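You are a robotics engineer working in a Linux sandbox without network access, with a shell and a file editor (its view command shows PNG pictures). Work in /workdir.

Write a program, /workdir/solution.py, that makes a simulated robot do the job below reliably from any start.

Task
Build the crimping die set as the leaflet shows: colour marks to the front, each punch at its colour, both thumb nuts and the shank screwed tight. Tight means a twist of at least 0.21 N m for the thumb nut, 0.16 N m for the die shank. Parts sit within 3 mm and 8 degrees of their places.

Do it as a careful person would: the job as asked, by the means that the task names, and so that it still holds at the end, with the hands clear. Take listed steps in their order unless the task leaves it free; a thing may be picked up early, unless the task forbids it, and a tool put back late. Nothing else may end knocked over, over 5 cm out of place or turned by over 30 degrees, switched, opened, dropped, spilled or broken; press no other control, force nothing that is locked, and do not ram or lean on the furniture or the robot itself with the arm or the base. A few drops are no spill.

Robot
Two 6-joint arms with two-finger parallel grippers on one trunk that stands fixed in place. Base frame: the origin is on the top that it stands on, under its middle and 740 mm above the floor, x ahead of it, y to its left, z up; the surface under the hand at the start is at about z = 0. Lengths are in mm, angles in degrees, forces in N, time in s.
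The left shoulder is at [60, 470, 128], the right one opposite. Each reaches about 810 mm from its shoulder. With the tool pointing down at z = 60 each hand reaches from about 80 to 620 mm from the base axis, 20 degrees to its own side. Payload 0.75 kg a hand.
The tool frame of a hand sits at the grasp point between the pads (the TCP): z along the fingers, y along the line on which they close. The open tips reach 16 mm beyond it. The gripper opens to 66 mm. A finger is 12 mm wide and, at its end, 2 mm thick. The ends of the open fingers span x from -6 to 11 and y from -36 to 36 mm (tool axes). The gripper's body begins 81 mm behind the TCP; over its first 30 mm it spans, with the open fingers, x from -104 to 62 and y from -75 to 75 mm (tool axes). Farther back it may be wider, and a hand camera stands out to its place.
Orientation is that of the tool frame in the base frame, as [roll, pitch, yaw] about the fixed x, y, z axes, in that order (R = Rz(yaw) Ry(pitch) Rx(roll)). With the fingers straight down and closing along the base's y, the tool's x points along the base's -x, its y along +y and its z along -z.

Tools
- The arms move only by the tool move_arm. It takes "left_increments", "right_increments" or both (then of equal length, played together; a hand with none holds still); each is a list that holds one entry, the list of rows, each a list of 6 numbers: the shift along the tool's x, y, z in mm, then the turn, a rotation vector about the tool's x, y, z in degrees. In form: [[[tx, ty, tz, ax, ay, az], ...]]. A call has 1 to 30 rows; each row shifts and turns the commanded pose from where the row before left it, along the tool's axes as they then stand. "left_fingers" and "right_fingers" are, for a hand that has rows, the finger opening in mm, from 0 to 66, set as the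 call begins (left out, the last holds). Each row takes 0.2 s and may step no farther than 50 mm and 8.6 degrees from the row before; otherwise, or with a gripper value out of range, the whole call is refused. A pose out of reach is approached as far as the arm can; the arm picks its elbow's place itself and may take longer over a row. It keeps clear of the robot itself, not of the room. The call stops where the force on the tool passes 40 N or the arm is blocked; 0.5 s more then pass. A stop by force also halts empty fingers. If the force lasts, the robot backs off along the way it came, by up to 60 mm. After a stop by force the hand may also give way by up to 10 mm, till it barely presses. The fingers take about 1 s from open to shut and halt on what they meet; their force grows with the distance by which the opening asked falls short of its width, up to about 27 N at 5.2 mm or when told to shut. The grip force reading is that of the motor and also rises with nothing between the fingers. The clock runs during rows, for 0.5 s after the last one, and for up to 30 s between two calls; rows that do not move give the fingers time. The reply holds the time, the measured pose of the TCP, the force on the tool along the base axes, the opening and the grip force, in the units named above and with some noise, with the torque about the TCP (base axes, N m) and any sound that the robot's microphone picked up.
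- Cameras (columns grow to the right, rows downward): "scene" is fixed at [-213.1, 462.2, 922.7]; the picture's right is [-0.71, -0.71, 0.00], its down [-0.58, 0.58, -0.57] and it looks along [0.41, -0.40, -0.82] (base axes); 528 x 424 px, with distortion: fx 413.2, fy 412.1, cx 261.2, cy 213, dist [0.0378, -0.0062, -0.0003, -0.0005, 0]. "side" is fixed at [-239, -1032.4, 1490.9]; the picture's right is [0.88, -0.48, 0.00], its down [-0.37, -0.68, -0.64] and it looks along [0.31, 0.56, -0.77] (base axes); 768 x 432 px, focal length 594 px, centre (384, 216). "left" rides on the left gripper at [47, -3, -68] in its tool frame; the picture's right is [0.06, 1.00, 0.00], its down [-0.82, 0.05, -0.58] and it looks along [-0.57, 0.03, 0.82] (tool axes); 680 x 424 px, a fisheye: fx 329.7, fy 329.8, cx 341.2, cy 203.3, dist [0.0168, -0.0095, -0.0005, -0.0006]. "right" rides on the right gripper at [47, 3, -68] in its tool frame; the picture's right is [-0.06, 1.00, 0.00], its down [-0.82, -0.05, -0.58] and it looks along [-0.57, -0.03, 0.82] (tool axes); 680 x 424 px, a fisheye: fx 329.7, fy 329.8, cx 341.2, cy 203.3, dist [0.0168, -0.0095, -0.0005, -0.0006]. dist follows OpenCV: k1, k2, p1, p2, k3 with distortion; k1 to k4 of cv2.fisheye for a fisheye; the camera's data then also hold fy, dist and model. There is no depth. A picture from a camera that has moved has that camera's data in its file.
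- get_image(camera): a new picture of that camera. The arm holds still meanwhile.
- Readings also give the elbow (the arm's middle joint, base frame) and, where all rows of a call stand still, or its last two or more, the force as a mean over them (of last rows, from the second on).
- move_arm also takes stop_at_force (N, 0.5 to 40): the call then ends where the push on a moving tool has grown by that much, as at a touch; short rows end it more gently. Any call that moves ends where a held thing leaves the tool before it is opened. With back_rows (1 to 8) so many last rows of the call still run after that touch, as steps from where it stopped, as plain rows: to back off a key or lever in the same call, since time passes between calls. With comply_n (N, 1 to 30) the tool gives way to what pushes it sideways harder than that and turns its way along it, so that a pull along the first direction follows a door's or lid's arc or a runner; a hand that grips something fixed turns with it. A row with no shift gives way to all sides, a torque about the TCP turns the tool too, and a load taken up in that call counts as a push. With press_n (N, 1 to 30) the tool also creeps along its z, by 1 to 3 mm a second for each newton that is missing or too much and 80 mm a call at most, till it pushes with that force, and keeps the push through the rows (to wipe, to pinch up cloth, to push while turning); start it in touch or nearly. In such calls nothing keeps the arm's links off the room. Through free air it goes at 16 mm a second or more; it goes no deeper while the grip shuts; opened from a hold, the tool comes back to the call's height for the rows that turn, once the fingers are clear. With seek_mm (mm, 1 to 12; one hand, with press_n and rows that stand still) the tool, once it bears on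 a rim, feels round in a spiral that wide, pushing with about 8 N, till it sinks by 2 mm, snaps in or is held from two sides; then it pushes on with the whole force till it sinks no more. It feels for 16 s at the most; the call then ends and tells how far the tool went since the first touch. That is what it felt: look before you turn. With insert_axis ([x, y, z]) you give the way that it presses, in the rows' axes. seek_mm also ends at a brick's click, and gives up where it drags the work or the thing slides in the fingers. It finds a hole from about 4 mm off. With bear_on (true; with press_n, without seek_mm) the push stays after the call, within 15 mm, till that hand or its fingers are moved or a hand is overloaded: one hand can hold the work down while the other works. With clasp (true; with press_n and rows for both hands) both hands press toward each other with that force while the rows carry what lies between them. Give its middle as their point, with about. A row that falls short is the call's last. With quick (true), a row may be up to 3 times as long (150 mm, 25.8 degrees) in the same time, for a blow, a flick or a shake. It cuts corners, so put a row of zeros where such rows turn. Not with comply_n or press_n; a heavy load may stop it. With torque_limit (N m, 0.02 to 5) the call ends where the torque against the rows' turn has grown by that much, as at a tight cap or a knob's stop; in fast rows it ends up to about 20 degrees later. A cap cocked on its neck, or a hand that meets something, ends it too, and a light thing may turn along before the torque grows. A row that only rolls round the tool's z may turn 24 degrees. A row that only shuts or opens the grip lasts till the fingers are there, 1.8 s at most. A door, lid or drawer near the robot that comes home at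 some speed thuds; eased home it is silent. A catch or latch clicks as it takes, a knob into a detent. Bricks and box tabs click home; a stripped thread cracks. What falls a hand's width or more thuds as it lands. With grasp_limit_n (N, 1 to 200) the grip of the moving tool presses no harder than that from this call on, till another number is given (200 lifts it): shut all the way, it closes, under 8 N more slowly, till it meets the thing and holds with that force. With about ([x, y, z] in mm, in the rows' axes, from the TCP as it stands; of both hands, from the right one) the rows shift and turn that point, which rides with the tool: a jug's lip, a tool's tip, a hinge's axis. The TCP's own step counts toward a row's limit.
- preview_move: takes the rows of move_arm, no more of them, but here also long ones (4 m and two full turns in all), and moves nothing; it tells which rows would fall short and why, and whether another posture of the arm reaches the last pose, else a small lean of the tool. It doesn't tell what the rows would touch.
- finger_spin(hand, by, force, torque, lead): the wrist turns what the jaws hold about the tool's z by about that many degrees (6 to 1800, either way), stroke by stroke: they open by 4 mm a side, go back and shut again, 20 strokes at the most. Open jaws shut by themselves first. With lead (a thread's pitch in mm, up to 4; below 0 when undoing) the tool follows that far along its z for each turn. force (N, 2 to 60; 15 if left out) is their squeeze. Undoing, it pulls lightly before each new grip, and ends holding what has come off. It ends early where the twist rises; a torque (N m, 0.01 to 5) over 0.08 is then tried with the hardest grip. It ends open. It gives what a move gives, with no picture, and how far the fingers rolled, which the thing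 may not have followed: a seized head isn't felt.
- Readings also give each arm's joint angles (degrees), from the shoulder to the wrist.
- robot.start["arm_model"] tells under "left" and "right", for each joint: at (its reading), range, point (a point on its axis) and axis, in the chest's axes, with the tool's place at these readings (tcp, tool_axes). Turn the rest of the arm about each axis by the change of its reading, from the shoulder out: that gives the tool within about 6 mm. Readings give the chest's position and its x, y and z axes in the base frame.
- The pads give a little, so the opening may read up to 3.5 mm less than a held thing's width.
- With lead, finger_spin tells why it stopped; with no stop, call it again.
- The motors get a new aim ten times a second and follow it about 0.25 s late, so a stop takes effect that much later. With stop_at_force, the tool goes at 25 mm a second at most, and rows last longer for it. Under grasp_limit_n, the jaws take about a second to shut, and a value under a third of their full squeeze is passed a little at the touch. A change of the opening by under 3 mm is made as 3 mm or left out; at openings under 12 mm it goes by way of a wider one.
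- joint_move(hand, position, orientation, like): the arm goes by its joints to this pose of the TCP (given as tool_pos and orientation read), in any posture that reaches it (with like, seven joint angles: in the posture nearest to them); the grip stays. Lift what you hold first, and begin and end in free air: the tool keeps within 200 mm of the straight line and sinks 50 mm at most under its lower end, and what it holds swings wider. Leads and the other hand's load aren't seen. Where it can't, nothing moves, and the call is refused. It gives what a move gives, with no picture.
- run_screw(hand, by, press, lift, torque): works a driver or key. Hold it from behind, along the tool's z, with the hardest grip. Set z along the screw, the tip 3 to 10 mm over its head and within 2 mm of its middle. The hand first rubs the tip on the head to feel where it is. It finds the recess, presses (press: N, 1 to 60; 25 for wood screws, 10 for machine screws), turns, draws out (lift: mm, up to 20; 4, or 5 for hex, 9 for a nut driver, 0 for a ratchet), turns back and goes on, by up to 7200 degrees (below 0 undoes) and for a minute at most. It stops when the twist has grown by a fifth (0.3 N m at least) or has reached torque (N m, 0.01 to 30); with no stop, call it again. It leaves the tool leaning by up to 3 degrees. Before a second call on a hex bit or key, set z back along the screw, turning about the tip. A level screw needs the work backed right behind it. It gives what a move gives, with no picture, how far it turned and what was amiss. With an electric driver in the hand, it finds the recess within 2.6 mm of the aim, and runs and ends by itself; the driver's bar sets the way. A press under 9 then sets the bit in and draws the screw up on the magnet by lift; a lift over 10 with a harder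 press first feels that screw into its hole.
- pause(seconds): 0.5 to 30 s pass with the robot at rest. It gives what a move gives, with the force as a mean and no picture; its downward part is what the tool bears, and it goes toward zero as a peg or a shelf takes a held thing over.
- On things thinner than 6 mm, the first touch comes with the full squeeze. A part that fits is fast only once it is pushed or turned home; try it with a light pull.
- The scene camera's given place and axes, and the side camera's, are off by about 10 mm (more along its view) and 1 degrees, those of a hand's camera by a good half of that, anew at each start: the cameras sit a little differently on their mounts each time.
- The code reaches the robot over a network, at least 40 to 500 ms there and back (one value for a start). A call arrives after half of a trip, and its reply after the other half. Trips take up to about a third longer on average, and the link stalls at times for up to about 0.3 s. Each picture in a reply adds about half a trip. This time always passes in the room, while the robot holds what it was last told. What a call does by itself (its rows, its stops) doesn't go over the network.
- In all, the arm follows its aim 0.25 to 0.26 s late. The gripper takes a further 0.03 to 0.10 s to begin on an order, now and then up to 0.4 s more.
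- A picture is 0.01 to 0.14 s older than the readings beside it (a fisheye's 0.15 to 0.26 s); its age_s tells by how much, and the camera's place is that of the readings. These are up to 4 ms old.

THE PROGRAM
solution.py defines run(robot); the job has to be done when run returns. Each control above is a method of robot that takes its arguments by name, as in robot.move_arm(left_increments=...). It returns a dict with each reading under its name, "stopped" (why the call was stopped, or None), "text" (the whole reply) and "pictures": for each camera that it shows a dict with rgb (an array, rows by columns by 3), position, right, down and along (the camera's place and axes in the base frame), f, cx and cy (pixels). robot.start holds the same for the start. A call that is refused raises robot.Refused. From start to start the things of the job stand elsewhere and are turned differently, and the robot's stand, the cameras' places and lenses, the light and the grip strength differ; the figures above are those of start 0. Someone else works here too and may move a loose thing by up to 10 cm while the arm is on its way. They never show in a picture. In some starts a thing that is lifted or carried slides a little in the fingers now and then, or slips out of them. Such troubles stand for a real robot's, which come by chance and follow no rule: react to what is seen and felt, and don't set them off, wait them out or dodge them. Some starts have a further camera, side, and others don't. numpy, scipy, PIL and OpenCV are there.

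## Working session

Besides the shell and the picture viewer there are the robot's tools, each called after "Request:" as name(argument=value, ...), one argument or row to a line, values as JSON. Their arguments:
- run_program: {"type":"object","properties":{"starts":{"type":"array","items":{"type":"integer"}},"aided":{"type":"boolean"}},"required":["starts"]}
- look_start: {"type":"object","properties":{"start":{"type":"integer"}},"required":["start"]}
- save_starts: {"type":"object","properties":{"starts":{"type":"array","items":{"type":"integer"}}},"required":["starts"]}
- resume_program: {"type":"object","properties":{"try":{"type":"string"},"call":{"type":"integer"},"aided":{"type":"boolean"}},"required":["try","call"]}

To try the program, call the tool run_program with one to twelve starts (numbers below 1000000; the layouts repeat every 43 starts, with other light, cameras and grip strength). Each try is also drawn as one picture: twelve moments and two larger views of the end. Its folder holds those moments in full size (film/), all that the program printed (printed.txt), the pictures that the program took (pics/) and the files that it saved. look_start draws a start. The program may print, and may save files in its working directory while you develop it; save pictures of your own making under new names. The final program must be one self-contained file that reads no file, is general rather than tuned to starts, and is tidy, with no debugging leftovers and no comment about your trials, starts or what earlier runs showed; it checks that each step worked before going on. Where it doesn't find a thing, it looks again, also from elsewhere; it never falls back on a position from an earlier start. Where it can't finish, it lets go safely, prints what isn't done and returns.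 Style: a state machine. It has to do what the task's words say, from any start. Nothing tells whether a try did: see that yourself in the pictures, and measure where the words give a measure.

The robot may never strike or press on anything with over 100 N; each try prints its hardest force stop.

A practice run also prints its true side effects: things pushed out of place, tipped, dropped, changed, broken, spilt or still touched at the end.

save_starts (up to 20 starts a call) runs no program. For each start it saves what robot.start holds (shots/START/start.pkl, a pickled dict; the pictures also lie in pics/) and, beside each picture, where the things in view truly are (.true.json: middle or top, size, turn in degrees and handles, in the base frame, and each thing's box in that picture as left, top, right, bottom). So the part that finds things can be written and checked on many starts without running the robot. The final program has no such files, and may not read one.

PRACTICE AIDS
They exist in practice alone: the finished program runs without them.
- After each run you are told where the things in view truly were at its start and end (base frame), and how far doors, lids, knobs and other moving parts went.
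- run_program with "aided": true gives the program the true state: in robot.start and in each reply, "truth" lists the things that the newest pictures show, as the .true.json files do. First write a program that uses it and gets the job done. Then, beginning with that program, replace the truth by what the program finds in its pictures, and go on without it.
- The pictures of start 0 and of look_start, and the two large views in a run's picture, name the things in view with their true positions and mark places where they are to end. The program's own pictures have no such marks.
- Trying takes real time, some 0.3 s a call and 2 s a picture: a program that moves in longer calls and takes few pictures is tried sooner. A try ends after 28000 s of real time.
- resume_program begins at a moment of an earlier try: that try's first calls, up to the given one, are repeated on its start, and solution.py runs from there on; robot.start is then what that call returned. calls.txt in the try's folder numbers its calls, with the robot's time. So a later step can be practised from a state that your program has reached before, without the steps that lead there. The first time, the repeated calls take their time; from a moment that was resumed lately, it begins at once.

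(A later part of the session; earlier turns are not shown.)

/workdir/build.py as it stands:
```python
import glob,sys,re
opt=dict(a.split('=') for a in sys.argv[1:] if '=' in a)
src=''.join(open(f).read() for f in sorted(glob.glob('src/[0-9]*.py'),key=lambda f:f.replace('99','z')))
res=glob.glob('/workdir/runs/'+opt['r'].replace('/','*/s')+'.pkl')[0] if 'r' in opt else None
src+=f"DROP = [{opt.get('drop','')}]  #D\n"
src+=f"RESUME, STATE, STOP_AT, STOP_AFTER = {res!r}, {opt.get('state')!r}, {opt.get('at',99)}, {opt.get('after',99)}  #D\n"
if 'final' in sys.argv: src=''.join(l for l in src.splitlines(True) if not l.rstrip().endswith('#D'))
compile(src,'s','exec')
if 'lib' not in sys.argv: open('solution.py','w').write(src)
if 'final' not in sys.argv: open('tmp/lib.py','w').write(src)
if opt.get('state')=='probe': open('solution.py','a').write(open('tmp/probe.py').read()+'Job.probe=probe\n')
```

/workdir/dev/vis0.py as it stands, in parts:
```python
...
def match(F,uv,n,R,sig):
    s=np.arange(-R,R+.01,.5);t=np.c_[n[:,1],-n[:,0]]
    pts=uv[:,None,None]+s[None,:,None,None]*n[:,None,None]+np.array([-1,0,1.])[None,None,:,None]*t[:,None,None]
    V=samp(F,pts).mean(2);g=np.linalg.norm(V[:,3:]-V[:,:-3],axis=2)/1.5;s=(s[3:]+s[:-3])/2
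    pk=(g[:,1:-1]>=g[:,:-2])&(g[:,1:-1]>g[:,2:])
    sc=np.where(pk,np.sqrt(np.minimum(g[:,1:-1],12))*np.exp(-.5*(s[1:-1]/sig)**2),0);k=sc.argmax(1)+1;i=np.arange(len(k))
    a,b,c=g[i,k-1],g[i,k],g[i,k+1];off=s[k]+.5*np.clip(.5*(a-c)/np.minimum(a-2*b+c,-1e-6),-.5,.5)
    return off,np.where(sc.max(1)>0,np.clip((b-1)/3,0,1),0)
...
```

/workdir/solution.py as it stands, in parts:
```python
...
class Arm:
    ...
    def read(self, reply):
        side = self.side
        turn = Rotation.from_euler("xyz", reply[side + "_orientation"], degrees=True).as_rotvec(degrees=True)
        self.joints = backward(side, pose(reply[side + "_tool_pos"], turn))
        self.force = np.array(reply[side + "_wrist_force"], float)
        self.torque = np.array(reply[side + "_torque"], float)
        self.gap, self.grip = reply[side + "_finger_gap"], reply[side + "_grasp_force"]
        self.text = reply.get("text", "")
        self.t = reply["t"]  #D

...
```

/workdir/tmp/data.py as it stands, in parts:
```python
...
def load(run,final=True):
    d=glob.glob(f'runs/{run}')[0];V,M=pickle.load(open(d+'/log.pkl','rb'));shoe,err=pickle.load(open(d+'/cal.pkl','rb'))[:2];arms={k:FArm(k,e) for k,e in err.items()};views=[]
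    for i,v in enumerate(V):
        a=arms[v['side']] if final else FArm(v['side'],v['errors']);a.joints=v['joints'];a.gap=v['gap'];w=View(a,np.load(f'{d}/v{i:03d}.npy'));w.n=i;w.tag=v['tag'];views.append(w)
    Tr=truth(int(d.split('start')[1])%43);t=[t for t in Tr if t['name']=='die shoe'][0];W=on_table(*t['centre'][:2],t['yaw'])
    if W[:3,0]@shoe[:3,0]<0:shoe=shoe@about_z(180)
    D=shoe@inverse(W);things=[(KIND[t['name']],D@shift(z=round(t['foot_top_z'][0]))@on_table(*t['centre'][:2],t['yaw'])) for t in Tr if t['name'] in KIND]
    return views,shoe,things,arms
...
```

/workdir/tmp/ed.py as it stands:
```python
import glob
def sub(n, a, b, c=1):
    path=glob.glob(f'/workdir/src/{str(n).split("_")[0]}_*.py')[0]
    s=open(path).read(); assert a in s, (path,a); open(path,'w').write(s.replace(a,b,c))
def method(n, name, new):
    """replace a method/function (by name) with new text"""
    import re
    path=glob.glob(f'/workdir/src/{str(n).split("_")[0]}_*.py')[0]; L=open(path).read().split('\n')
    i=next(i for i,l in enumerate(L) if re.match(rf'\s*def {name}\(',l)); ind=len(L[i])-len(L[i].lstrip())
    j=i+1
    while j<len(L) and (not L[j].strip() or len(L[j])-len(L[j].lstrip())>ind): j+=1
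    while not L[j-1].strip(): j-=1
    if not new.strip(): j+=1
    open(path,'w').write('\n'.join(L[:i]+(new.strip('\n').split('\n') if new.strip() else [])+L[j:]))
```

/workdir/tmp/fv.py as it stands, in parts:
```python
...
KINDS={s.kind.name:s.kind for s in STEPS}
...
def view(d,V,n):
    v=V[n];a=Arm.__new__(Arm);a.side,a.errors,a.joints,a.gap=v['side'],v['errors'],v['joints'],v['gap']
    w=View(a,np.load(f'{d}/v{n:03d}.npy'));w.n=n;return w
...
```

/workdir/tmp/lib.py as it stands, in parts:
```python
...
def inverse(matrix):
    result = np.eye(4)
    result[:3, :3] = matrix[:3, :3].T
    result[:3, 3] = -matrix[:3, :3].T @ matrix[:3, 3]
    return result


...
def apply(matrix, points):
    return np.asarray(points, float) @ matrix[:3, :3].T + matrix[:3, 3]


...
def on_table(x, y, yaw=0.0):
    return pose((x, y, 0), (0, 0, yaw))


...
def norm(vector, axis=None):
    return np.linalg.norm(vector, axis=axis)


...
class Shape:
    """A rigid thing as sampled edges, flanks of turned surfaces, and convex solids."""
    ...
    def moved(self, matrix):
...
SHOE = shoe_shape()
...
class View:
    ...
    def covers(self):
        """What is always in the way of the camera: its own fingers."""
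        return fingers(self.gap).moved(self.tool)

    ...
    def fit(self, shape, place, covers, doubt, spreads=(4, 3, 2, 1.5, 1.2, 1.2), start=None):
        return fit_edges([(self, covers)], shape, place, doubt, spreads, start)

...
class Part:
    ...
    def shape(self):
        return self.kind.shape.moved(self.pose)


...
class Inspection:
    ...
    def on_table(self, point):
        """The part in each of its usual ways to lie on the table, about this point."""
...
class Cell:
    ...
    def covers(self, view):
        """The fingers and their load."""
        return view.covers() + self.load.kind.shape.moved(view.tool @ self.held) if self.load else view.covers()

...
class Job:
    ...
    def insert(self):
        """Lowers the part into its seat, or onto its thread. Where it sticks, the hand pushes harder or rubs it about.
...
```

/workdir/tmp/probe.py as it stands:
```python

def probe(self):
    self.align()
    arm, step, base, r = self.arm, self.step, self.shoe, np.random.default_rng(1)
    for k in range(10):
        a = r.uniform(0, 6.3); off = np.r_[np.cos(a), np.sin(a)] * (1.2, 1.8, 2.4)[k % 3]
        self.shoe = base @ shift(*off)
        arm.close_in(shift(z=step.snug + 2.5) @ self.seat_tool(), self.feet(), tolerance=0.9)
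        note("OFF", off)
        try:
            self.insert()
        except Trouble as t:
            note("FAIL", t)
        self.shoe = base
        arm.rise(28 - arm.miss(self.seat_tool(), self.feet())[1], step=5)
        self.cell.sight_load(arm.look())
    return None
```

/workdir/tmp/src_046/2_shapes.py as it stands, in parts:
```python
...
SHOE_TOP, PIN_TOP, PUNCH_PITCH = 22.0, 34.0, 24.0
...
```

```bash
cd /workdir && cat > tmp/t33.py <<'E'
import sys,glob,pickle; sys.path.insert(0,'tmp')
from fv import *
for d in sorted(sum((glob.glob('runs/'+p+'*') for p in sys.argv[1:]),[])):
    V=pickle.load(open(d+'/log.pkl','rb'))[0]; T={}; first={}
    for v in V:
        tr=v['truth'] or []
        s=next((x for x in tr if 'shoe' in x['name']),None)
        if s:
            for x in tr:
                r=apply(inverse(on_table(*s['centre'][:2],s['yaw'])),x['centre'])
                T[x['name']]=(r,x['yaw']-s['yaw'],x['tilt'])
                if x['name']=='punch plate' and abs(r[2]-83)<1.5 and norm(r[:2])<9: first.setdefault('p',r)
    if 'p' not in first: continue
    f=lambda r,x=0:'(%.1f %.1f)'%(r[0]-x,r[1])
    print(d[5:],'plate',f(first['p']),'->',f(T['punch plate'][0]),'y%.0f'%((T['punch plate'][1]+180)%360-180),'punches',*[f(T[n][0],round(T[n][0][0]/PUNCH_PITCH)*PUNCH_PITCH)+'t%.0f'%T[n][2] for n in T if n.endswith(' punch')],'top',f(T['top plate'][0]))
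print(V[-1]['truth'][0])
E
python tmp/t33.py 034 040 042 045 046; grep -n "def plate_shape" -A22 src/2_shapes.py; grep -n "^PILLAR\|^SHOE_TOP\|^PUNCH_PITCH\|PILLAR_X =" src/2_shapes.py
```

```text
034_start0 plate (0.0 0.0) -> (-1.4 -0.3) y0 punches (-2.1 -0.2)t0 (-1.9 -1.2)t0 (-2.1 -0.7)t0 top (0.0 0.0)
034_start2 plate (-0.0 1.0) -> (0.0 -0.0) y1 punches (-0.0 0.2)t0 (-0.0 1.0)t0 (-0.0 0.8)t0 top (0.0 -0.0)
034_start5 plate (0.2 1.0) -> (-1.0 0.2) y0 punches (-1.1 1.4)t0 (-2.0 0.3)t0 (-1.6 0.1)t0 top (0.0 0.0)
034_start7 plate (1.0 0.1) -> (-1.0 -0.1) y0 punches (-1.0 -1.3)t0 (-0.9 -1.1)t0 (-1.0 0.2)t0 top (-0.1 1.0)
040_start1 plate (0.8 -0.6) -> (1.4 0.2) y-1 punches (1.8 0.8)t0 (1.2 1.6)t0 (0.8 0.9)t0 top (0.8 -0.6)
040_start3 plate (0.0 0.0) -> (-0.9 1.8) y0 punches (-1.1 0.7)t0 (-0.0 2.2)t0 (-0.3 2.0)t0 top (-0.5 0.9)
040_start4 plate (-0.3 -1.0) -> (-0.3 -1.0) y-1 punches (-0.0 -0.8)t0 (-0.3 -1.0)t0 (0.5 -1.4)t0 top (1.0 -0.3)
040_start6 plate (-1.2 0.8) -> (-0.8 -1.2) y0 punches (-0.1 -2.1)t0 (-0.6 -2.2)t0 (-0.0 -2.1)t0 top (37.9 90.9)
040_start7 plate (-1.1 0.9) -> (-1.1 1.9) y0 punches (-1.1 1.7)t0 (-1.1 1.9)t0 (-1.1 2.2)t0 top (-0.1 1.0)
040_start8 plate (-1.3 -0.6) -> (0.6 -1.3) y-1 punches (0.3 -1.3)t0 (0.6 -1.3)t0 (-0.3 -1.8)t0 top (0.0 0.0)
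042_start10 plate (1.0 -0.1) -> (1.0 -0.1) y0 punches (0.7 -0.8)t0 (0.0 0.0)t0 (1.3 0.5)t0 top (0.0 0.0)
042_start11 plate (-0.9 -2.0) -> (1.1 -1.9) y-1 punches (1.0 -1.2)t0 (1.1 -1.9)t0 (1.2 -2.7)t0 top (0.0 0.0)
042_start12 plate (0.0 -0.0) -> (1.2 0.7) y1 punches (1.5 0.9)t0 (1.0 -0.3)t0 (1.0 0.5)t0 top (0.0 -0.0)
042_start13 plate (1.0 0.0) -> (1.0 0.0) y0 punches (1.0 0.0)t0 (0.0 0.0)t0 (1.0 0.0)t0 top (0.0 0.0)
045_start14 plate (-1.0 0.2) -> (-0.8 1.2) y0 punches (-1.3 0.4)t0 (-0.8 1.2)t0 (-0.7 -0.1)t0 top (0.0 -0.0)
045_start17 plate (0.3 0.9) -> (0.3 0.9) y0 punches (0.6 -0.4)t0 (1.3 0.6)t0 (0.7 1.0)t0 top (0.0 0.0)
045_start18 plate (-1.4 0.4) -> (-2.2 -0.1) y0 punches (-2.4 -0.2)t0 (-1.4 0.4)t0 (-2.0 -0.0)t0 top (0.0 0.0)
045_start19 plate (0.9 -0.4) -> (-1.3 -0.5) y0 punches (-0.5 -1.5)t0 (-0.8 -1.8)t0 (-0.6 -1.2)t0 top (-0.9 0.4)
045_start20 plate (0.8 -0.5) -> (-0.8 0.5) y0 punches (0.1 -0.0)t0 (0.0 -0.0)t0 (-0.4 1.4)t0 top (0.3 -1.4)
046_start16 plate (-2.2 -0.4) -> (-0.6 -1.9) y0 punches (-0.6 -1.9)t0 (0.7 -1.2)t0 (-0.5 -1.9)t0 top (-1.0 0.3)
046_start21 plate (0.0 0.0) -> (0.2 -1.0) y0 punches (-0.2 -0.8)t0 (0.2 -1.0)t0 (0.5 -1.2)t0 top (-0.2 1.0)
046_start22 plate (1.0 0.0) -> (-1.0 1.0) y1 punches (-0.0 0.6)t0 (0.0 0.0)t0 (-1.0 1.4)t0 top (0.0 0.0)
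046_start23 plate (1.1 0.9) -> (2.0 -0.1) y0 punches (2.9 -0.9)t0 (2.0 0.9)t0 (3.1 0.6)t0 top (1.0 -0.1)
046_start24 plate (1.2 -0.7) -> (1.0 0.3) y0 punches (0.9 0.7)t0 (1.0 0.3)t0 (0.7 0.8)t0 top (-0.3 1.0)
046_start25 plate (-1.0 -0.0) -> (-1.0 -0.0) y0 punches (-1.0 -0.4)t0 (-1.0 -0.0)t0 (-1.0 -0.6)t0 top (-1.0 -0.0)
{'name': 'die shoe', 'centre': [158.0, -134.0, 63.0], 'size': [220.0, 104.0, 125.0], 'yaw': -91.0, 'tilt': 0, 'foot_top_z': [0.0, 125.0]}
224:def plate_shape(thickness, bore):
225-    shape = Shape().block(98, 23, 0, thickness, spacing=6)
226-    for x, z in product((-PILLAR_X, PILLAR_X), (0, thickness)):
227-        shape.circle(bore, z, x)
228-    return shape
229-
230-
231-def punch_plate_shape():
232-    shape = plate_shape(12, 12.1)
233-    for x in (-PUNCH_PITCH, 0, PUNCH_PITCH):
234-        shape.circle(5, 12, x).rectangle(6.7, 3.9, 12, x, -16.5)
235-    return shape
236-
237-
238-def nut_shape():
239-    shape = Shape().rod(16, 5, 15).circle(15.1, 5).circle(15.4, 16).circle(4.2, 16).box(10, 10, 15, 16)
240-    return shape.rod(8, 0, 5).circle(8, 0).circle(4.2, 0)
241-
242-
243-def shank_shape():
244-    shape = Shape().drum(13, 0, 20).rod(10.5, 20, 28).rod(13, 28, 37).circle(13, 28)
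245-    return shape.rod(13, 37, 40, top=11.3).circle(11.3, 40).circle(3.8, 0)
246-
192:SHOE_TOP, PIN_TOP, PUNCH_PITCH = 22.0, 34.0, 24.0
193:PILLAR_X, PILLAR_SHOULDER, PILLAR_TOP = 76.0, 106.0, 125.5
249:PILLARS = Shape().rod(7.8, SHOE_TOP, PILLAR_TOP, -PILLAR_X).rod(7.8, SHOE_TOP, PILLAR_TOP, PILLAR_X)
```

```bash
cd /workdir && cat tmp/fv.py | head -30; sed -n 1,60p src/3_vision.py | grep -n "class View" -A22; cat > tmp/t34.py <<'E'
import sys,glob,pickle,re; sys.path.insert(0,'tmp')
from fv import *
A=[]
for d in sorted(sum((glob.glob('runs/'+p+'*') for p in sys.argv[1:]),[])):
    V=pickle.load(open(d+'/log.pkl','rb'))[0]; state=''
    for l in open(d+'/notes.txt'):
        if l.startswith('=='): state=l.split()[1]
        m=re.match(r'  seated (\d+) punch plate (\S+) (\d+) \[(.*)\]',l)
        if m and state=='align':
            T={x['name']:x for x in V[int(m.group(1))]['truth']}
            if 'punch plate' in T and 'die shoe' in T:
                s=T['die shoe'];r=apply(inverse(on_table(*s['centre'][:2],s['yaw'])),T['punch plate']['centre'])
                A.append([*r[:2],*np.array(m.group(4).split(),float)[:3]])
A=np.array(A);print(len(A),A.mean(0),A.std(0))
for i in (0,1): print(np.polyfit(A[:,i],A[:,2+i],1),np.corrcoef(A[:,i],A[:,2+i])[0,1])
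E
python tmp/t34.py 040 042 045 046
```

```text
import sys; sys.path.insert(0,'tmp')
from ov import *
KINDS={s.kind.name:s.kind for s in STEPS}
def fits(run):
    d=rdir(run);V,M,F=pickle.load(open(d+'/log.pkl','rb'));return d,V,F
def view(d,V,n):
    v=V[n];a=Arm.__new__(Arm);a.side,a.errors,a.joints,a.gap=v['side'],v['errors'],v['joints'],v['gap']
    w=View(a,np.load(f'{d}/v{n:03d}.npy'));w.n=n;return w
if __name__=='__main__':
    ims=[];half,sc,cols=float(sys.argv[1]),float(sys.argv[2]),int(sys.argv[3])
    for run,idx in zip(sys.argv[4::2],sys.argv[5::2]):
        d,V,F=fits(run)
        for n in eval(idx):
            f=[f for f in F if f[1]==n and f[0]!='shoe'];f=f[0] if f[0][0]=='load' else f[-1];v=view(d,V,n)
            ims.append(draw(v,[(KINDS[f[2]].shape,f[4],v.covers())],half,sc,label=f'{f[0]} {f[5]:.2f}'))
    mont(ims,cols)
130 [0.1 0.2 0.1 0.  0.6] [1.  0.7 0.4 0.2 0.4]
[0.2 0.1] 0.5753070692684332
[ 0.1 -0. ] 0.4820010182012651
```

```bash
cd /workdir && cat > tmp/t35.py <<'E'
import sys,glob,pickle,re; sys.path.insert(0,'tmp')
from fv import *
A=[]
for d in sorted(sum((glob.glob('runs/'+p+'*') for p in sys.argv[1:]),[])):
    V,M,F=pickle.load(open(d+'/log.pkl','rb'))
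    for i,f in enumerate(F):
        if f[0]=='seated' and f[2]=='punch plate' and F[i-1][0]=='shoe' and F[i-2][0]=='load' and F[i-2][1]==f[1]:
            n=f[1];T={x['name']:x for x in V[n]['truth']}
            if 'punch plate' not in T or 'die shoe' not in T: continue
            s=T['die shoe'];r=apply(inverse(on_table(*s['centre'][:2],s['yaw'])),T['punch plate']['centre'])
            v=view(d,V,n);shoe=F[i-1][4];ld=F[i-2]
            fixed,loose=SHOE,Shape()
            for name,place in F[i-1][2]:
                sh=KINDS[name].shape.moved(place)
                if 'punch' in name or 'bush' in name or 'spring' in name: loose=loose+sh
                else: fixed=fixed+sh
            cov=v.covers()+KINDS[ld[2]].shape.moved(ld[4])+loose.moved(shoe)
            g=v.fit(fixed,shoe,cov,(3,3,2,.5,.5,1.5),(4,3,2,1.5,1.2,1.2))
            g2=v.fit(fixed,shoe,cov,(2,2,.3,.1,.1,.3),(4,3,2,1.5,1.2,1.2))
            p=apply(f[4],(0,0,6))
            A.append([*r[:2],*(apply(inverse(g.pose),p)-(0,0,83)),g.support,g.count,*(apply(inverse(g2.pose),p)-(0,0,83))])
A=np.array(A);print(len(A),A.mean(0).round(2),A.std(0).round(2))
for o in (2,7):
  for i in (0,1): print(np.polyfit(A[:,i],A[:,o+i],1).round(2),np.corrcoef(A[:,i],A[:,o+i])[0,1].round(2),(A[:,i]-A[:,o+i]).std().round(2))
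E
python tmp/t35.py 040 042 045 046
```

```text
130 [  0.1   0.2   0.2   0.1   1.1   0.8 178.6   0.2   0.    0.7] [ 1.   0.8  0.6  0.5  0.6  0.1 44.2  0.5  0.3  0.4]
[0.5 0.2] 0.75 0.69
[ 0.5 -0.1] 0.74 0.51
[0.4 0.2] 0.68 0.77
[ 0.2 -0. ] 0.57 0.64
```

```bash
cd /workdir && cat > tmp/t36.py <<'E'
import sys,glob,pickle; sys.path.insert(0,'tmp')
from fv import *
for d in sorted(sum((glob.glob('runs/'+p+'*') for p in sys.argv[1:]),[])):
    V=pickle.load(open(d+'/log.pkl','rb'))[0]; last={}; S={}
    for v in V:
        T={x['name']:x for x in v['truth'] or []}
        if 'die shoe' in T:
            s=T['die shoe']
            for k,x in T.items(): S[k]=apply(inverse(on_table(*s['centre'][:2],s['yaw'])),x['centre'])
            if 'punch plate' in T and abs(S['punch plate'][2]-83)<1.5 and norm(S['punch plate'][:2])<9:
                k=sum(abs(r[2]-77)<1.5 and norm(r[:2])<30 for n,r in S.items() if n.endswith(' punch'))+int('top plate' in S and abs(S['top plate'][2]-110)<2 and norm(S['top plate'][:2])<4)
                last.setdefault(k,S['punch plate']); last[9]=S['punch plate']
    if last: print(d[5:],*['%d:(%.1f %.1f)'%(k,*r[:2]) for k,r in sorted(last.items())])
E
python tmp/t36.py 040_start[37] 042 045 046
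```

```text
040_start3 0:(0.0 0.0) 1:(-0.5 0.9) 2:(0.4 1.3) 3:(-0.5 0.9) 4:(-1.3 0.4) 9:(-0.9 1.8)
040_start7 0:(-1.1 0.9) 1:(-0.1 1.0) 2:(0.9 1.1) 3:(-0.1 1.0) 4:(-1.1 0.9) 9:(-1.1 1.9)
042_start10 0:(1.0 -0.1) 1:(1.0 -0.1) 2:(1.0 -0.1) 3:(1.0 -0.1) 4:(1.1 0.9) 9:(1.0 -0.1)
042_start11 0:(-0.9 -2.0) 1:(-0.9 -1.1) 2:(-0.9 -2.0) 3:(-0.9 -2.0) 4:(1.1 -1.9) 9:(1.1 -1.9)
042_start12 0:(0.0 -0.0) 1:(1.2 0.7) 2:(1.2 0.7) 3:(1.2 0.7) 4:(1.2 0.7) 9:(1.2 0.7)
042_start13 0:(1.0 0.0) 1:(1.0 0.0) 2:(1.0 0.0) 3:(1.0 0.0) 4:(1.0 0.0) 9:(1.0 0.0)
045_start14 0:(-1.0 0.2) 1:(-0.8 1.2) 2:(-0.8 1.2) 3:(-0.8 1.2) 4:(-0.8 1.2) 9:(-0.8 1.2)
045_start17 0:(0.3 0.9) 1:(0.3 0.9) 2:(0.7 1.9) 3:(1.6 1.6) 4:(1.6 1.6) 9:(0.3 0.9)
045_start18 0:(-1.4 0.4) 1:(-2.2 -0.1) 2:(-2.2 -0.1) 3:(-2.2 -0.1) 4:(-2.2 -0.1) 9:(-2.2 -0.1)
045_start19 0:(0.9 -0.4) 1:(0.9 -0.4) 2:(0.0 0.0) 3:(-0.4 -0.9) 4:(-0.4 -0.9) 9:(-1.3 -0.5)
045_start20 0:(0.8 -0.5) 1:(0.8 -0.5) 2:(0.0 -0.0) 3:(-0.8 0.5) 4:(-0.8 0.5) 9:(-0.8 0.5)
046_start16 0:(-2.2 -0.4) 1:(-1.0 0.3) 2:(1.0 -0.3) 3:(-0.3 -1.0) 4:(-0.6 -1.9) 9:(-0.6 -1.9)
046_start21 0:(0.0 0.0) 1:(0.0 0.0) 2:(0.0 0.0) 3:(0.0 0.0) 4:(0.0 0.0) 9:(0.2 -1.0)
046_start22 0:(1.0 0.0) 1:(1.0 0.0) 2:(0.0 0.0) 3:(0.0 0.0) 4:(-1.0 -0.0) 9:(-1.0 1.0)
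046_start23 0:(1.1 0.9) 1:(1.1 0.9) 2:(1.1 0.9) 3:(1.1 0.9) 4:(1.1 0.9) 9:(2.0 -0.1)
046_start24 0:(1.2 -0.7) 1:(1.0 0.3) 2:(1.0 0.3) 3:(1.0 0.3) 4:(1.0 0.3) 9:(1.0 0.3)
046_start25 0:(-1.0 -0.0) 1:(-1.0 -0.0) 2:(-1.0 -0.0) 3:(-1.0 -0.0) 4:(-1.0 -0.0) 9:(-1.0 -0.0)
```

```bash
cd /workdir && python build.py final && python - <<'E'
import ast,re,collections
s=open('solution.py').read();t=ast.parse(s)
names=collections.Counter(re.findall(r'[A-Za-z_]\w*',s))
defs=[n.name for n in ast.walk(t) if isinstance(n,(ast.FunctionDef,ast.ClassDef))]
for n in t.body:
    if isinstance(n,ast.Assign): defs+=[x.id for tg in n.targets for x in ast.walk(tg) if isinstance(x,ast.Name)]
    if isinstance(n,(ast.Import,ast.ImportFrom)): defs+=[(a.asname or a.name) for a in n.names]
print('unused',[d for d in defs if names[d]<2])
attrs={n.attr for n in ast.walk(t) if isinstance(n,ast.Attribute) and isinstance(n.ctx,ast.Store)}
loads={n.attr for n in ast.walk(t) if isinstance(n,ast.Attribute) and isinstance(n.ctx,ast.Load)}
print('attrs never read',attrs-loads)
for f in ast.walk(t):
    if isinstance(f,ast.FunctionDef):
        st={n.id for n in ast.walk(f) if isinstance(n,ast.Name) and isinstance(n.ctx,ast.Store)}|{a.arg for a in f.args.args}
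        ld={n.id for n in ast.walk(f) if isinstance(n,ast.Name) and isinstance(n.ctx,ast.Load)}
        u=st-ld-{'_','self'}
        if u: print('locals',f.name,u)
import builtins
allst={n.id for n in ast.walk(t) if isinstance(n,ast.Name) and isinstance(n.ctx,ast.Store)}|{a.arg for n in ast.walk(t) if isinstance(n,ast.arguments) for a in n.args+n.kwonlyargs+[x for x in (n.vararg,n.kwarg) if x]}|set(defs)|set(dir(builtins))|{h.name for h in ast.walk(t) if isinstance(h,ast.ExceptHandler)}
print('undefined',{n.id for n in ast.walk(t) if isinstance(n,ast.Name)}-allst)
print(len(s.splitlines()),'lines; longest',max(map(len,s.splitlines())),'; >140:',sum(len(l)>140 for l in s.splitlines()))
print(re.findall(r'.*(?:pickle|open\(|note\(|truth|trial|debug|np\.save|np\.load).*',s))
E
sed -n 1,62p solution.py
```

```text
unused ['__add__']
attrs never read {'grip'}
locals steel {'hue'}
locals black {'hue'}
undefined set()
2478 lines; longest 153 ; >140: 20
[]
"""Builds the crimping die set with two arms, guided by the hand cameras.

Lengths are in mm and angles in degrees unless a name says otherwise. Poses are 4 x 4 matrices.
The world frame is the base frame with z = 0 on the table. The shoe's frame has x along the
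shoe and its front toward -y; a part's frame has z along its holes and z = 0 at its foot.
"""
from copy import copy
from dataclasses import dataclass, field
from functools import cache, cached_property
from itertools import product

import cv2
import numpy as np
from scipy.ndimage import gaussian_filter
from scipy.optimize import least_squares
from scipy.spatial import ConvexHull
from scipy.spatial.transform import Rotation


# ---------------------------------------------------------------- poses

def rotation(vector):
    """Rotation matrix of a rotation vector in degrees."""
    x, y, z = vector = np.radians(vector)
    angle = np.sqrt(vector @ vector)
    if angle < 1e-12:
        return np.eye(3)
    cross = np.array([[0, -z, y], [z, 0, -x], [-y, x, 0]]) / angle
    return np.eye(3) + np.sin(angle) * cross + (1 - np.cos(angle)) * cross @ cross


def pose(place=(0, 0, 0), turn=(0, 0, 0)):
    matrix = np.eye(4)
    matrix[:3, :3] = rotation(turn)
    matrix[:3, 3] = place
    return matrix


def shift(x=0.0, y=0.0, z=0.0):
    matrix = np.eye(4)
    matrix[:3, 3] = x, y, z
    return matrix


def about_x(angle):
    return pose(turn=(angle, 0, 0))


def about_y(angle):
    return pose(turn=(0, angle, 0))


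def about_z(angle):
    return pose(turn=(0, 0, angle))


def inverse(matrix):
    result = np.eye(4)
    result[:3, :3] = matrix[:3, :3].T
    result[:3, 3] = -matrix[:3, :3].T @ matrix[:3, 3]
    return result
```

```bash
cd /workdir/tmp && cat > e.py <<'E'
from ed import *
sub(5,'''        self.gap, self.grip = reply[side + "_finger_gap"], reply[side + "_grasp_force"]
''','''        self.gap = reply[side + "_finger_gap"]
        self.grip = reply[side + "_grasp_force"]  #D
''')
E
python e.py && cd .. && python build.py final && rm -rf tmp/src_048 && cp -r src tmp/src_048 && grep -c '#D' solution.py; df -h . | tail -1
```

```text
0
/dev/vda        252G   14G   68G  17% /
```

Request:
run_program(
  starts=[26,27,28,29,30,31],
)

```text
start 26: the program ran to its end; ended at 2493 s after 1515 calls; force stops 0; side effects: none; picture: runs/048_start26/film.png
truly, at the start (base frame, mm): die shoe middle [277.0, 48.0, 63.0], turned 160.0 degrees; anvil middle [398.0, 246.0, 12.0], turned 68.0 degrees; strip guide middle [417.0, -100.0, 10.0], turned -34.0 degrees; stop post middle [127.0, 297.0, 20.0], turned 90.0 degrees; die spring middle [230.0, 343.0, 25.0], turned 165.0 degrees; guide bush middle [311.0, 182.0, 14.0], turned 162.0 degrees; strip guide middle [347.0, -159.0, 10.0], turned -118.0 degrees; stop post middle [449.0, 353.0, 20.0], turned 152.0 degrees; die spring middle [182.0, 220.0, 25.0], turned 137.0 degrees; guide bush middle [341.0, 233.0, 14.0], turned 177.0 degrees; punch plate middle [473.0, 53.0, 6.0], turned -110.0 degrees; wire punch middle [224.0, -228.0, 26.0], turned -104.0 degrees; sleeve punch middle [244.0, -147.0, 26.0], turned -104.0 degrees; trim punch middle [234.0, -188.0, 26.0], turned -104.0 degrees;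 top plate middle [480.0, -235.0, 11.0], turned -90.0 degrees; thumb nut middle [386.0, -255.0, 8.0], turned -90.0 degrees
truly, at the end (base frame, mm): die shoe middle [277.0, 48.0, 63.0], turned 160.0 degrees; anvil middle [277.0, 47.0, 34.0], turned 160.0 degrees; strip guide middle [290.0, 83.0, 32.0], turned -19.0 degrees; stop post middle [232.0, 64.0, 42.0], turned -20.0 degrees; die spring middle [349.0, 21.0, 47.0], turned 173.0 degrees; guide bush middle [348.0, 22.0, 86.0], turned -155.0 degrees; strip guide middle [264.0, 12.0, 32.0], turned 160.0 degrees; stop post middle [322.0, 31.0, 42.0], turned 162.0 degrees; die spring middle [206.0, 74.0, 47.0], turned 174.0 degrees; guide bush middle [205.0, 74.0, 86.0], turned 160.0 degrees; punch plate middle [278.0, 49.0, 83.0], turned 160.0 degrees; trim punch middle [256.0, 57.0, 77.0], turned 34.0 degrees; top plate middle [276.0, 48.0, 110.0], turned -20.0 degrees; thumb nut middle [205.0, 74.0, 117.0], turned -163.0 degrees; thumb nut middle [348.0, 22.0, 117.0], turned -179.0 degrees; die shank middle [276.0, 48.0, 130.0], turned -76.0 degrees
approach: the guide bush is not where it was
verify: the guide bush is not seen in its seat
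set_down: the right arm was stopped on its way
set_down: the right arm was stopped on its way
approach: the top plate lies otherwise than planned
The die set is built.

start 27: the program ran to its end; ended at 1741 s after 1207 calls; force stops 0; side effects: none; picture: runs/048_start27/film.png
truly, at the start (base frame, mm): die shoe middle [242.0, 7.0, 63.0], turned 9.0 degrees; anvil middle [104.0, 286.0, 12.0], turned -6.0 degrees; strip guide middle [70.0, 150.0, 10.0], turned -43.0 degrees; stop post middle [303.0, 315.0, 20.0], turned 12.0 degrees; die spring middle [216.0, 462.0, 25.0], turned 68.0 degrees; guide bush middle [288.0, 229.0, 14.0], turned -137.0 degrees; strip guide middle [348.0, 177.0, 10.0], turned -121.0 degrees; stop post middle [264.0, 130.0, 20.0], turned 12.0 degrees; die spring middle [207.0, 148.0, 25.0], turned 111.0 degrees; guide bush middle [500.0, 294.0, 14.0], turned 80.0 degrees; punch plate middle [412.0, 129.0, 6.0], turned -91.0 degrees; wire punch middle [121.0, -235.0, 26.0], turned -118.0 degrees; sleeve punch middle [160.0, -161.0, 26.0], turned -118.0 degrees; trim punch middle [141.0, -198.0, 26.0], turned -118.0 degrees; top plate middle [415.0, -117.0, 11.0], turned 90.0 degrees; thumb nut middle [316.0, -170.0, 8.0], turned -89.0 degrees
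truly, at the end (base frame, mm): die shoe middle [242.0, 7.0, 63.0], turned 9.0 degrees; anvil middle [242.0, 7.0, 34.0], turned 10.0 degrees; strip guide middle [237.0, 44.0, 32.0], turned 9.0 degrees; stop post middle [195.0, -1.0, 42.0], turned -127.0 degrees; die spring middle [167.0, -6.0, 47.0], turned 48.0 degrees; guide bush middle [167.0, -5.0, 86.0], turned -171.0 degrees; strip guide middle [249.0, -31.0, 32.0], turned 8.0 degrees; stop post middle [289.0, 14.0, 42.0], turned 53.0 degrees; die spring middle [317.0, 19.0, 47.0], turned 161.0 degrees; guide bush middle [318.0, 19.0, 86.0], turned 17.0 degrees; punch plate middle [243.0, 7.0, 83.0], turned 9.0 degrees; wire punch middle [219.0, 3.0, 77.0], turned -124.0 degrees; sleeve punch middle [243.0, 8.0, 77.0], turned 175.0 degrees; trim punch middle [266.0, 10.0, 77.0], turned 175.0 degrees; top plate middle [242.0, 7.0, 110.0], turned 9.0 degrees; thumb nut middle [167.0, -5.0, 117.0], turned -57.0 degrees
The die set is built.

start 28: the program ran to its end; ended at 1912 s after 1281 calls; force stops 0; side effects: none; picture: runs/048_start28/film.png
truly, at the start (base frame, mm): die shoe middle [316.0, -53.0, 63.0], turned 95.0 degrees; anvil middle [207.0, 202.0, 12.0], turned -81.0 degrees; strip guide middle [371.0, 419.0, 10.0], turned -82.0 degrees; stop post middle [249.0, 127.0, 20.0], turned -77.0 degrees; die spring middle [198.0, 121.0, 25.0], turned -142.0 degrees; guide bush middle [141.0, 356.0, 14.0], turned 132.0 degrees; strip guide middle [323.0, 296.0, 10.0], turned 98.0 degrees; stop post middle [503.0, 298.0, 20.0], turned 173.0 degrees; die spring middle [299.0, 127.0, 25.0], turned -117.0 degrees; guide bush middle [218.0, 396.0, 14.0], turned -154.0 degrees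; punch plate middle [423.0, 185.0, 6.0], turned -76.0 degrees; wire punch middle [137.0, -300.0, 26.0], turned -128.0 degrees; sleeve punch middle [189.0, -234.0, 26.0], turned -128.0 degrees; trim punch middle [163.0, -267.0, 26.0], turned -128.0 degrees; top plate middle [447.0, -184.0, 11.0], turned -84.0 degrees; thumb nut middle [315.0, -270.0, 8.0], turned -106.0 degrees
truly, at the end (base frame, mm): die shoe middle [316.0, -53.0, 63.0], turned 95.0 degrees; anvil middle [316.0, -53.0, 34.0], turned 95.0 degrees; strip guide middle [354.0, -50.0, 32.0], turned -85.0 degrees; stop post middle [312.0, -6.0, 42.0], turned 37.0 degrees; die spring middle [310.0, 22.0, 47.0], turned -152.0 degrees; guide bush middle [323.0, -129.0, 86.0], turned 140.0 degrees; strip guide middle [279.0, -57.0, 32.0], turned 95.0 degrees; stop post middle [321.0, -101.0, 42.0], turned 119.0 degrees; die spring middle [323.0, -128.0, 47.0], turned -115.0 degrees; guide bush middle [309.0, 22.0, 86.0], turned -175.0 degrees; punch plate middle [315.0, -52.0, 83.0], turned 96.0 degrees; wire punch middle [318.0, -76.0, 77.0], turned -162.0 degrees; sleeve punch middle [315.0, -53.0, 77.0], turned -91.0 degrees; trim punch middle [312.0, -28.0, 77.0], turned -73.0 degrees; top plate middle [317.0, -53.0, 110.0], turned -85.0 degrees; thumb nut middle [323.0, -129.0, 117.0], turned -135.0 degrees
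The die set is built.

start 29: the program ran to its end; ended at 2259 s after 1424 calls; force stops 0; side effects: none; picture: runs/048_start29/film.png
truly, at the start (base frame, mm): die shoe middle [234.0, -89.0, 63.0], turned 83.0 degrees; anvil middle [97.0, 216.0, 12.0], turned -176.0 degrees; strip guide middle [391.0, 218.0, 10.0], turned -88.0 degrees; stop post middle [349.0, 254.0, 20.0], turned -118.0 degrees; die spring middle [259.0, 195.0, 25.0], turned 118.0 degrees; guide bush middle [457.0, 336.0, 14.0], turned 17.0 degrees; strip guide middle [142.0, 354.0, 10.0], turned 168.0 degrees; stop post middle [326.0, 10.0, 20.0], turned -69.0 degrees; die spring middle [305.0, 65.0, 25.0], turned -6.0 degrees; guide bush middle [331.0, 193.0, 14.0], turned 123.0 degrees; punch plate middle [399.0, 31.0, 6.0], turned -92.0 degrees; wire punch middle [154.0, -325.0, 26.0], turned -73.0 degrees; sleeve punch middle [130.0, -245.0, 26.0], turned -73.0 degrees; trim punch middle [142.0, -285.0, 26.0], turned -73.0 degrees; top plate middle [404.0, -235.0, 11.0], turned -101.0 degrees; thumb nut middle [232.0, -276.0, 8.0], turned -85.0 degrees
truly, at the end (base frame, mm): die shoe middle [234.0, -88.0, 63.0], turned 83.0 degrees; anvil middle [235.0, -88.0, 34.0], turned -97.0 degrees; strip guide middle [197.0, -84.0, 32.0], turned -97.0 degrees; stop post middle [229.0, -137.0, 42.0], turned -172.0 degrees; die spring middle [225.0, -164.0, 47.0], turned 139.0 degrees; guide bush middle [226.0, -164.0, 86.0], turned 38.0 degrees; strip guide middle [272.0, -93.0, 32.0], turned -97.0 degrees; stop post middle [240.0, -40.0, 42.0], turned -122.0 degrees; die spring middle [243.0, -14.0, 47.0], turned -53.0 degrees; guide bush middle [243.0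, -13.0, 86.0], turned 104.0 degrees; punch plate middle [234.0, -88.0, 83.0], turned 83.0 degrees; wire punch middle [232.0, -111.0, 77.0], turned -66.0 degrees; sleeve punch middle [235.0, -88.0, 77.0], turned -66.0 degrees; trim punch middle [237.0, -64.0, 77.0], turned -51.0 degrees; top plate middle [235.0, -88.0, 110.0], turned -97.0 degrees; thumb nut middle [243.0, -13.0, 117.0], turned -67.0 degrees
verify: the anvil is not seen in its seat
approach: the left arm was stopped on its way
approach: the left arm was stopped on its way
approach: the left arm was stopped on its way
approach: the left arm was stopped on its way
approach: the left arm was stopped on its way
approach: the left arm was stopped on its way
approach: the left arm was stopped on its way
approach: the spring is not where it was
lift: the right arm was stopped
approach: the top plate lies otherwise than planned
The die set is built.

start 30: the program ran to its end; ended at 839 s after 299 calls; force stops 0; side effects: none; picture: runs/048_start30/film.png
truly, at the start (base frame, mm): die shoe middle [215.0, -123.0, 63.0], turned 128.0 degrees; anvil middle [176.0, 378.0, 12.0], turned -142.0 degrees; strip guide middle [130.0, 283.0, 10.0], turned -117.0 degrees; stop post middle [342.0, 337.0, 20.0], turned 13.0 degrees; die spring middle [504.0, -83.0, 25.0], turned 1.0 degrees; guide bush middle [196.0, 58.0, 14.0], turned -125.0 degrees; strip guide middle [287.0, 251.0, 10.0], turned -162.0 degrees; stop post middle [410.0, 173.0, 20.0], turned 34.0 degrees; die spring middle [452.0, 75.0, 25.0], turned 88.0 degrees; guide bush middle [348.0, 53.0, 14.0], turned 155.0 degrees; punch plate middle [523.0, 291.0, 6.0], turned -62.0 degrees; wire punch middle [248.0, -438.0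, 26.0], turned -106.0 degrees; sleeve punch middle [271.0, -357.0, 26.0], turned -106.0 degrees; trim punch middle [260.0, -398.0, 26.0], turned -106.0 degrees; top plate middle [418.0, -166.0, 11.0], turned -82.0 degrees; thumb nut middle [422.0, -334.0, 8.0], turned 123.0 degrees
truly, at the end (base frame, mm): die shoe middle [215.0, -123.0, 63.0], turned 128.0 degrees; anvil middle [176.0, 378.0, 12.0], turned -142.0 degrees; strip guide middle [130.0, 283.0, 10.0], turned -117.0 degrees; stop post middle [342.0, 337.0, 20.0], turned 13.0 degrees; die spring middle [504.0, -83.0, 25.0], turned 1.0 degrees; guide bush middle [196.0, 58.0, 14.0], turned -125.0 degrees; strip guide middle [287.0, 251.0, 10.0], turned -162.0 degrees; stop post middle [410.0, 173.0, 20.0], turned 34.0 degrees; die spring middle [452.0, 75.0, 25.0], turned 88.0 degrees; guide bush middle [348.0, 53.0, 14.0], turned 155.0 degrees; punch plate middle [523.0, 291.0, 6.0], turned -62.0 degrees; wire punch middle [248.0, -438.0, 26.0], turned -106.0 degrees; sleeve punch middle [271.0, -357.0, 26.0], turned -106.0 degrees; trim punch middle [260.0, -398.0, 26.0], turned -106.0 degrees; top plate middle [418.0, -166.0, 11.0], turned -82.0 degrees; thumb nut middle [422.0, -334.0, 8.0], turned 123.0 degrees
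search: the red punch was not found
search: the red punch was not found
search: the red punch was not found
search: the red punch was not found
approach: the left arm was stopped on its way
approach: the left arm was stopped on its way
approach: the left arm was stopped on its way
approach: the left arm was stopped on its way
Not done: anvil, strip guide, strip guide, stop post, stop post, spring, spring, guide bush, guide bush, punch plate, red punch, yellow punch, green punch, top plate, thumb nut, thumb nut, shank

start 31: the program ran to its end; ended at 2078 s after 1412 calls; force stops 0; side effects: none; picture: runs/048_start31/film.png
truly, at the start (base frame, mm): die shoe middle [224.0, -154.0, 63.0], turned 52.0 degrees; anvil middle [162.0, 162.0, 12.0], turned 159.0 degrees; strip guide middle [384.0, 289.0, 10.0], turned 115.0 degrees; stop post middle [213.0, 34.0, 20.0], turned 99.0 degrees; die spring middle [278.0, 238.0, 25.0], turned 175.0 degrees; guide bush middle [182.0, 373.0, 14.0], turned -22.0 degrees; strip guide middle [421.0, 166.0, 10.0], turned 170.0 degrees; stop post middle [490.0, 115.0, 20.0], turned 16.0 degrees; die spring middle [229.0, 302.0, 25.0], turned 1.0 degrees; guide bush middle [501.0, 158.0, 14.0], turned -8.0 degrees; punch plate middle [324.0, 96.0, 6.0], turned -108.0 degrees; wire punch middle [246.0, -398.0, 26.0], turned -94.0 degrees; sleeve punch middle [252.0, -314.0, 26.0], turned -94.0 degrees; trim punch middle [249.0, -356.0, 26.0], turned -94.0 degrees; top plate middle [425.0, -274.0, 11.0], turned 83.0 degrees; thumb nut middle [349.0, -315.0, 8.0], turned -106.0 degrees
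truly, at the end (base frame, mm): die shoe middle [225.0, -154.0, 63.0], turned 51.0 degrees; anvil middle [225.0, -154.0, 34.0], turned -128.0 degrees; strip guide middle [255.0, -177.0, 32.0], turned -129.0 degrees; stop post middle [255.0, -116.0, 42.0], turned 76.0 degrees; die spring middle [177.0, -213.0, 47.0], turned -175.0 degrees; guide bush middle [178.0, -214.0, 86.0], turned 6.0 degrees; strip guide middle [195.0, -130.0, 32.0], turned 52.0 degrees; stop post middle [195.0, -191.0, 42.0], turned 39.0 degrees; die spring middle [272.0, -95.0, 47.0], turned -36.0 degrees; guide bush middle [272.0, -94.0, 86.0], turned -39.0 degrees; punch plate middle [225.0, -156.0, 83.0], turned 51.0 degrees; wire punch middle [210.0, -175.0, 77.0], turned -66.0 degrees; sleeve punch middle [225.0, -156.0, 77.0], turned -91.0 degrees; trim punch middle [240.0, -137.0, 77.0], turned -70.0 degrees; top plate middle [225.0, -154.0, 110.0], turned 51.0 degrees; thumb nut middle [177.0, -213.0, 117.0], turned -78.0 degrees
approach: the anvil is not where it was
The die set is built.
```

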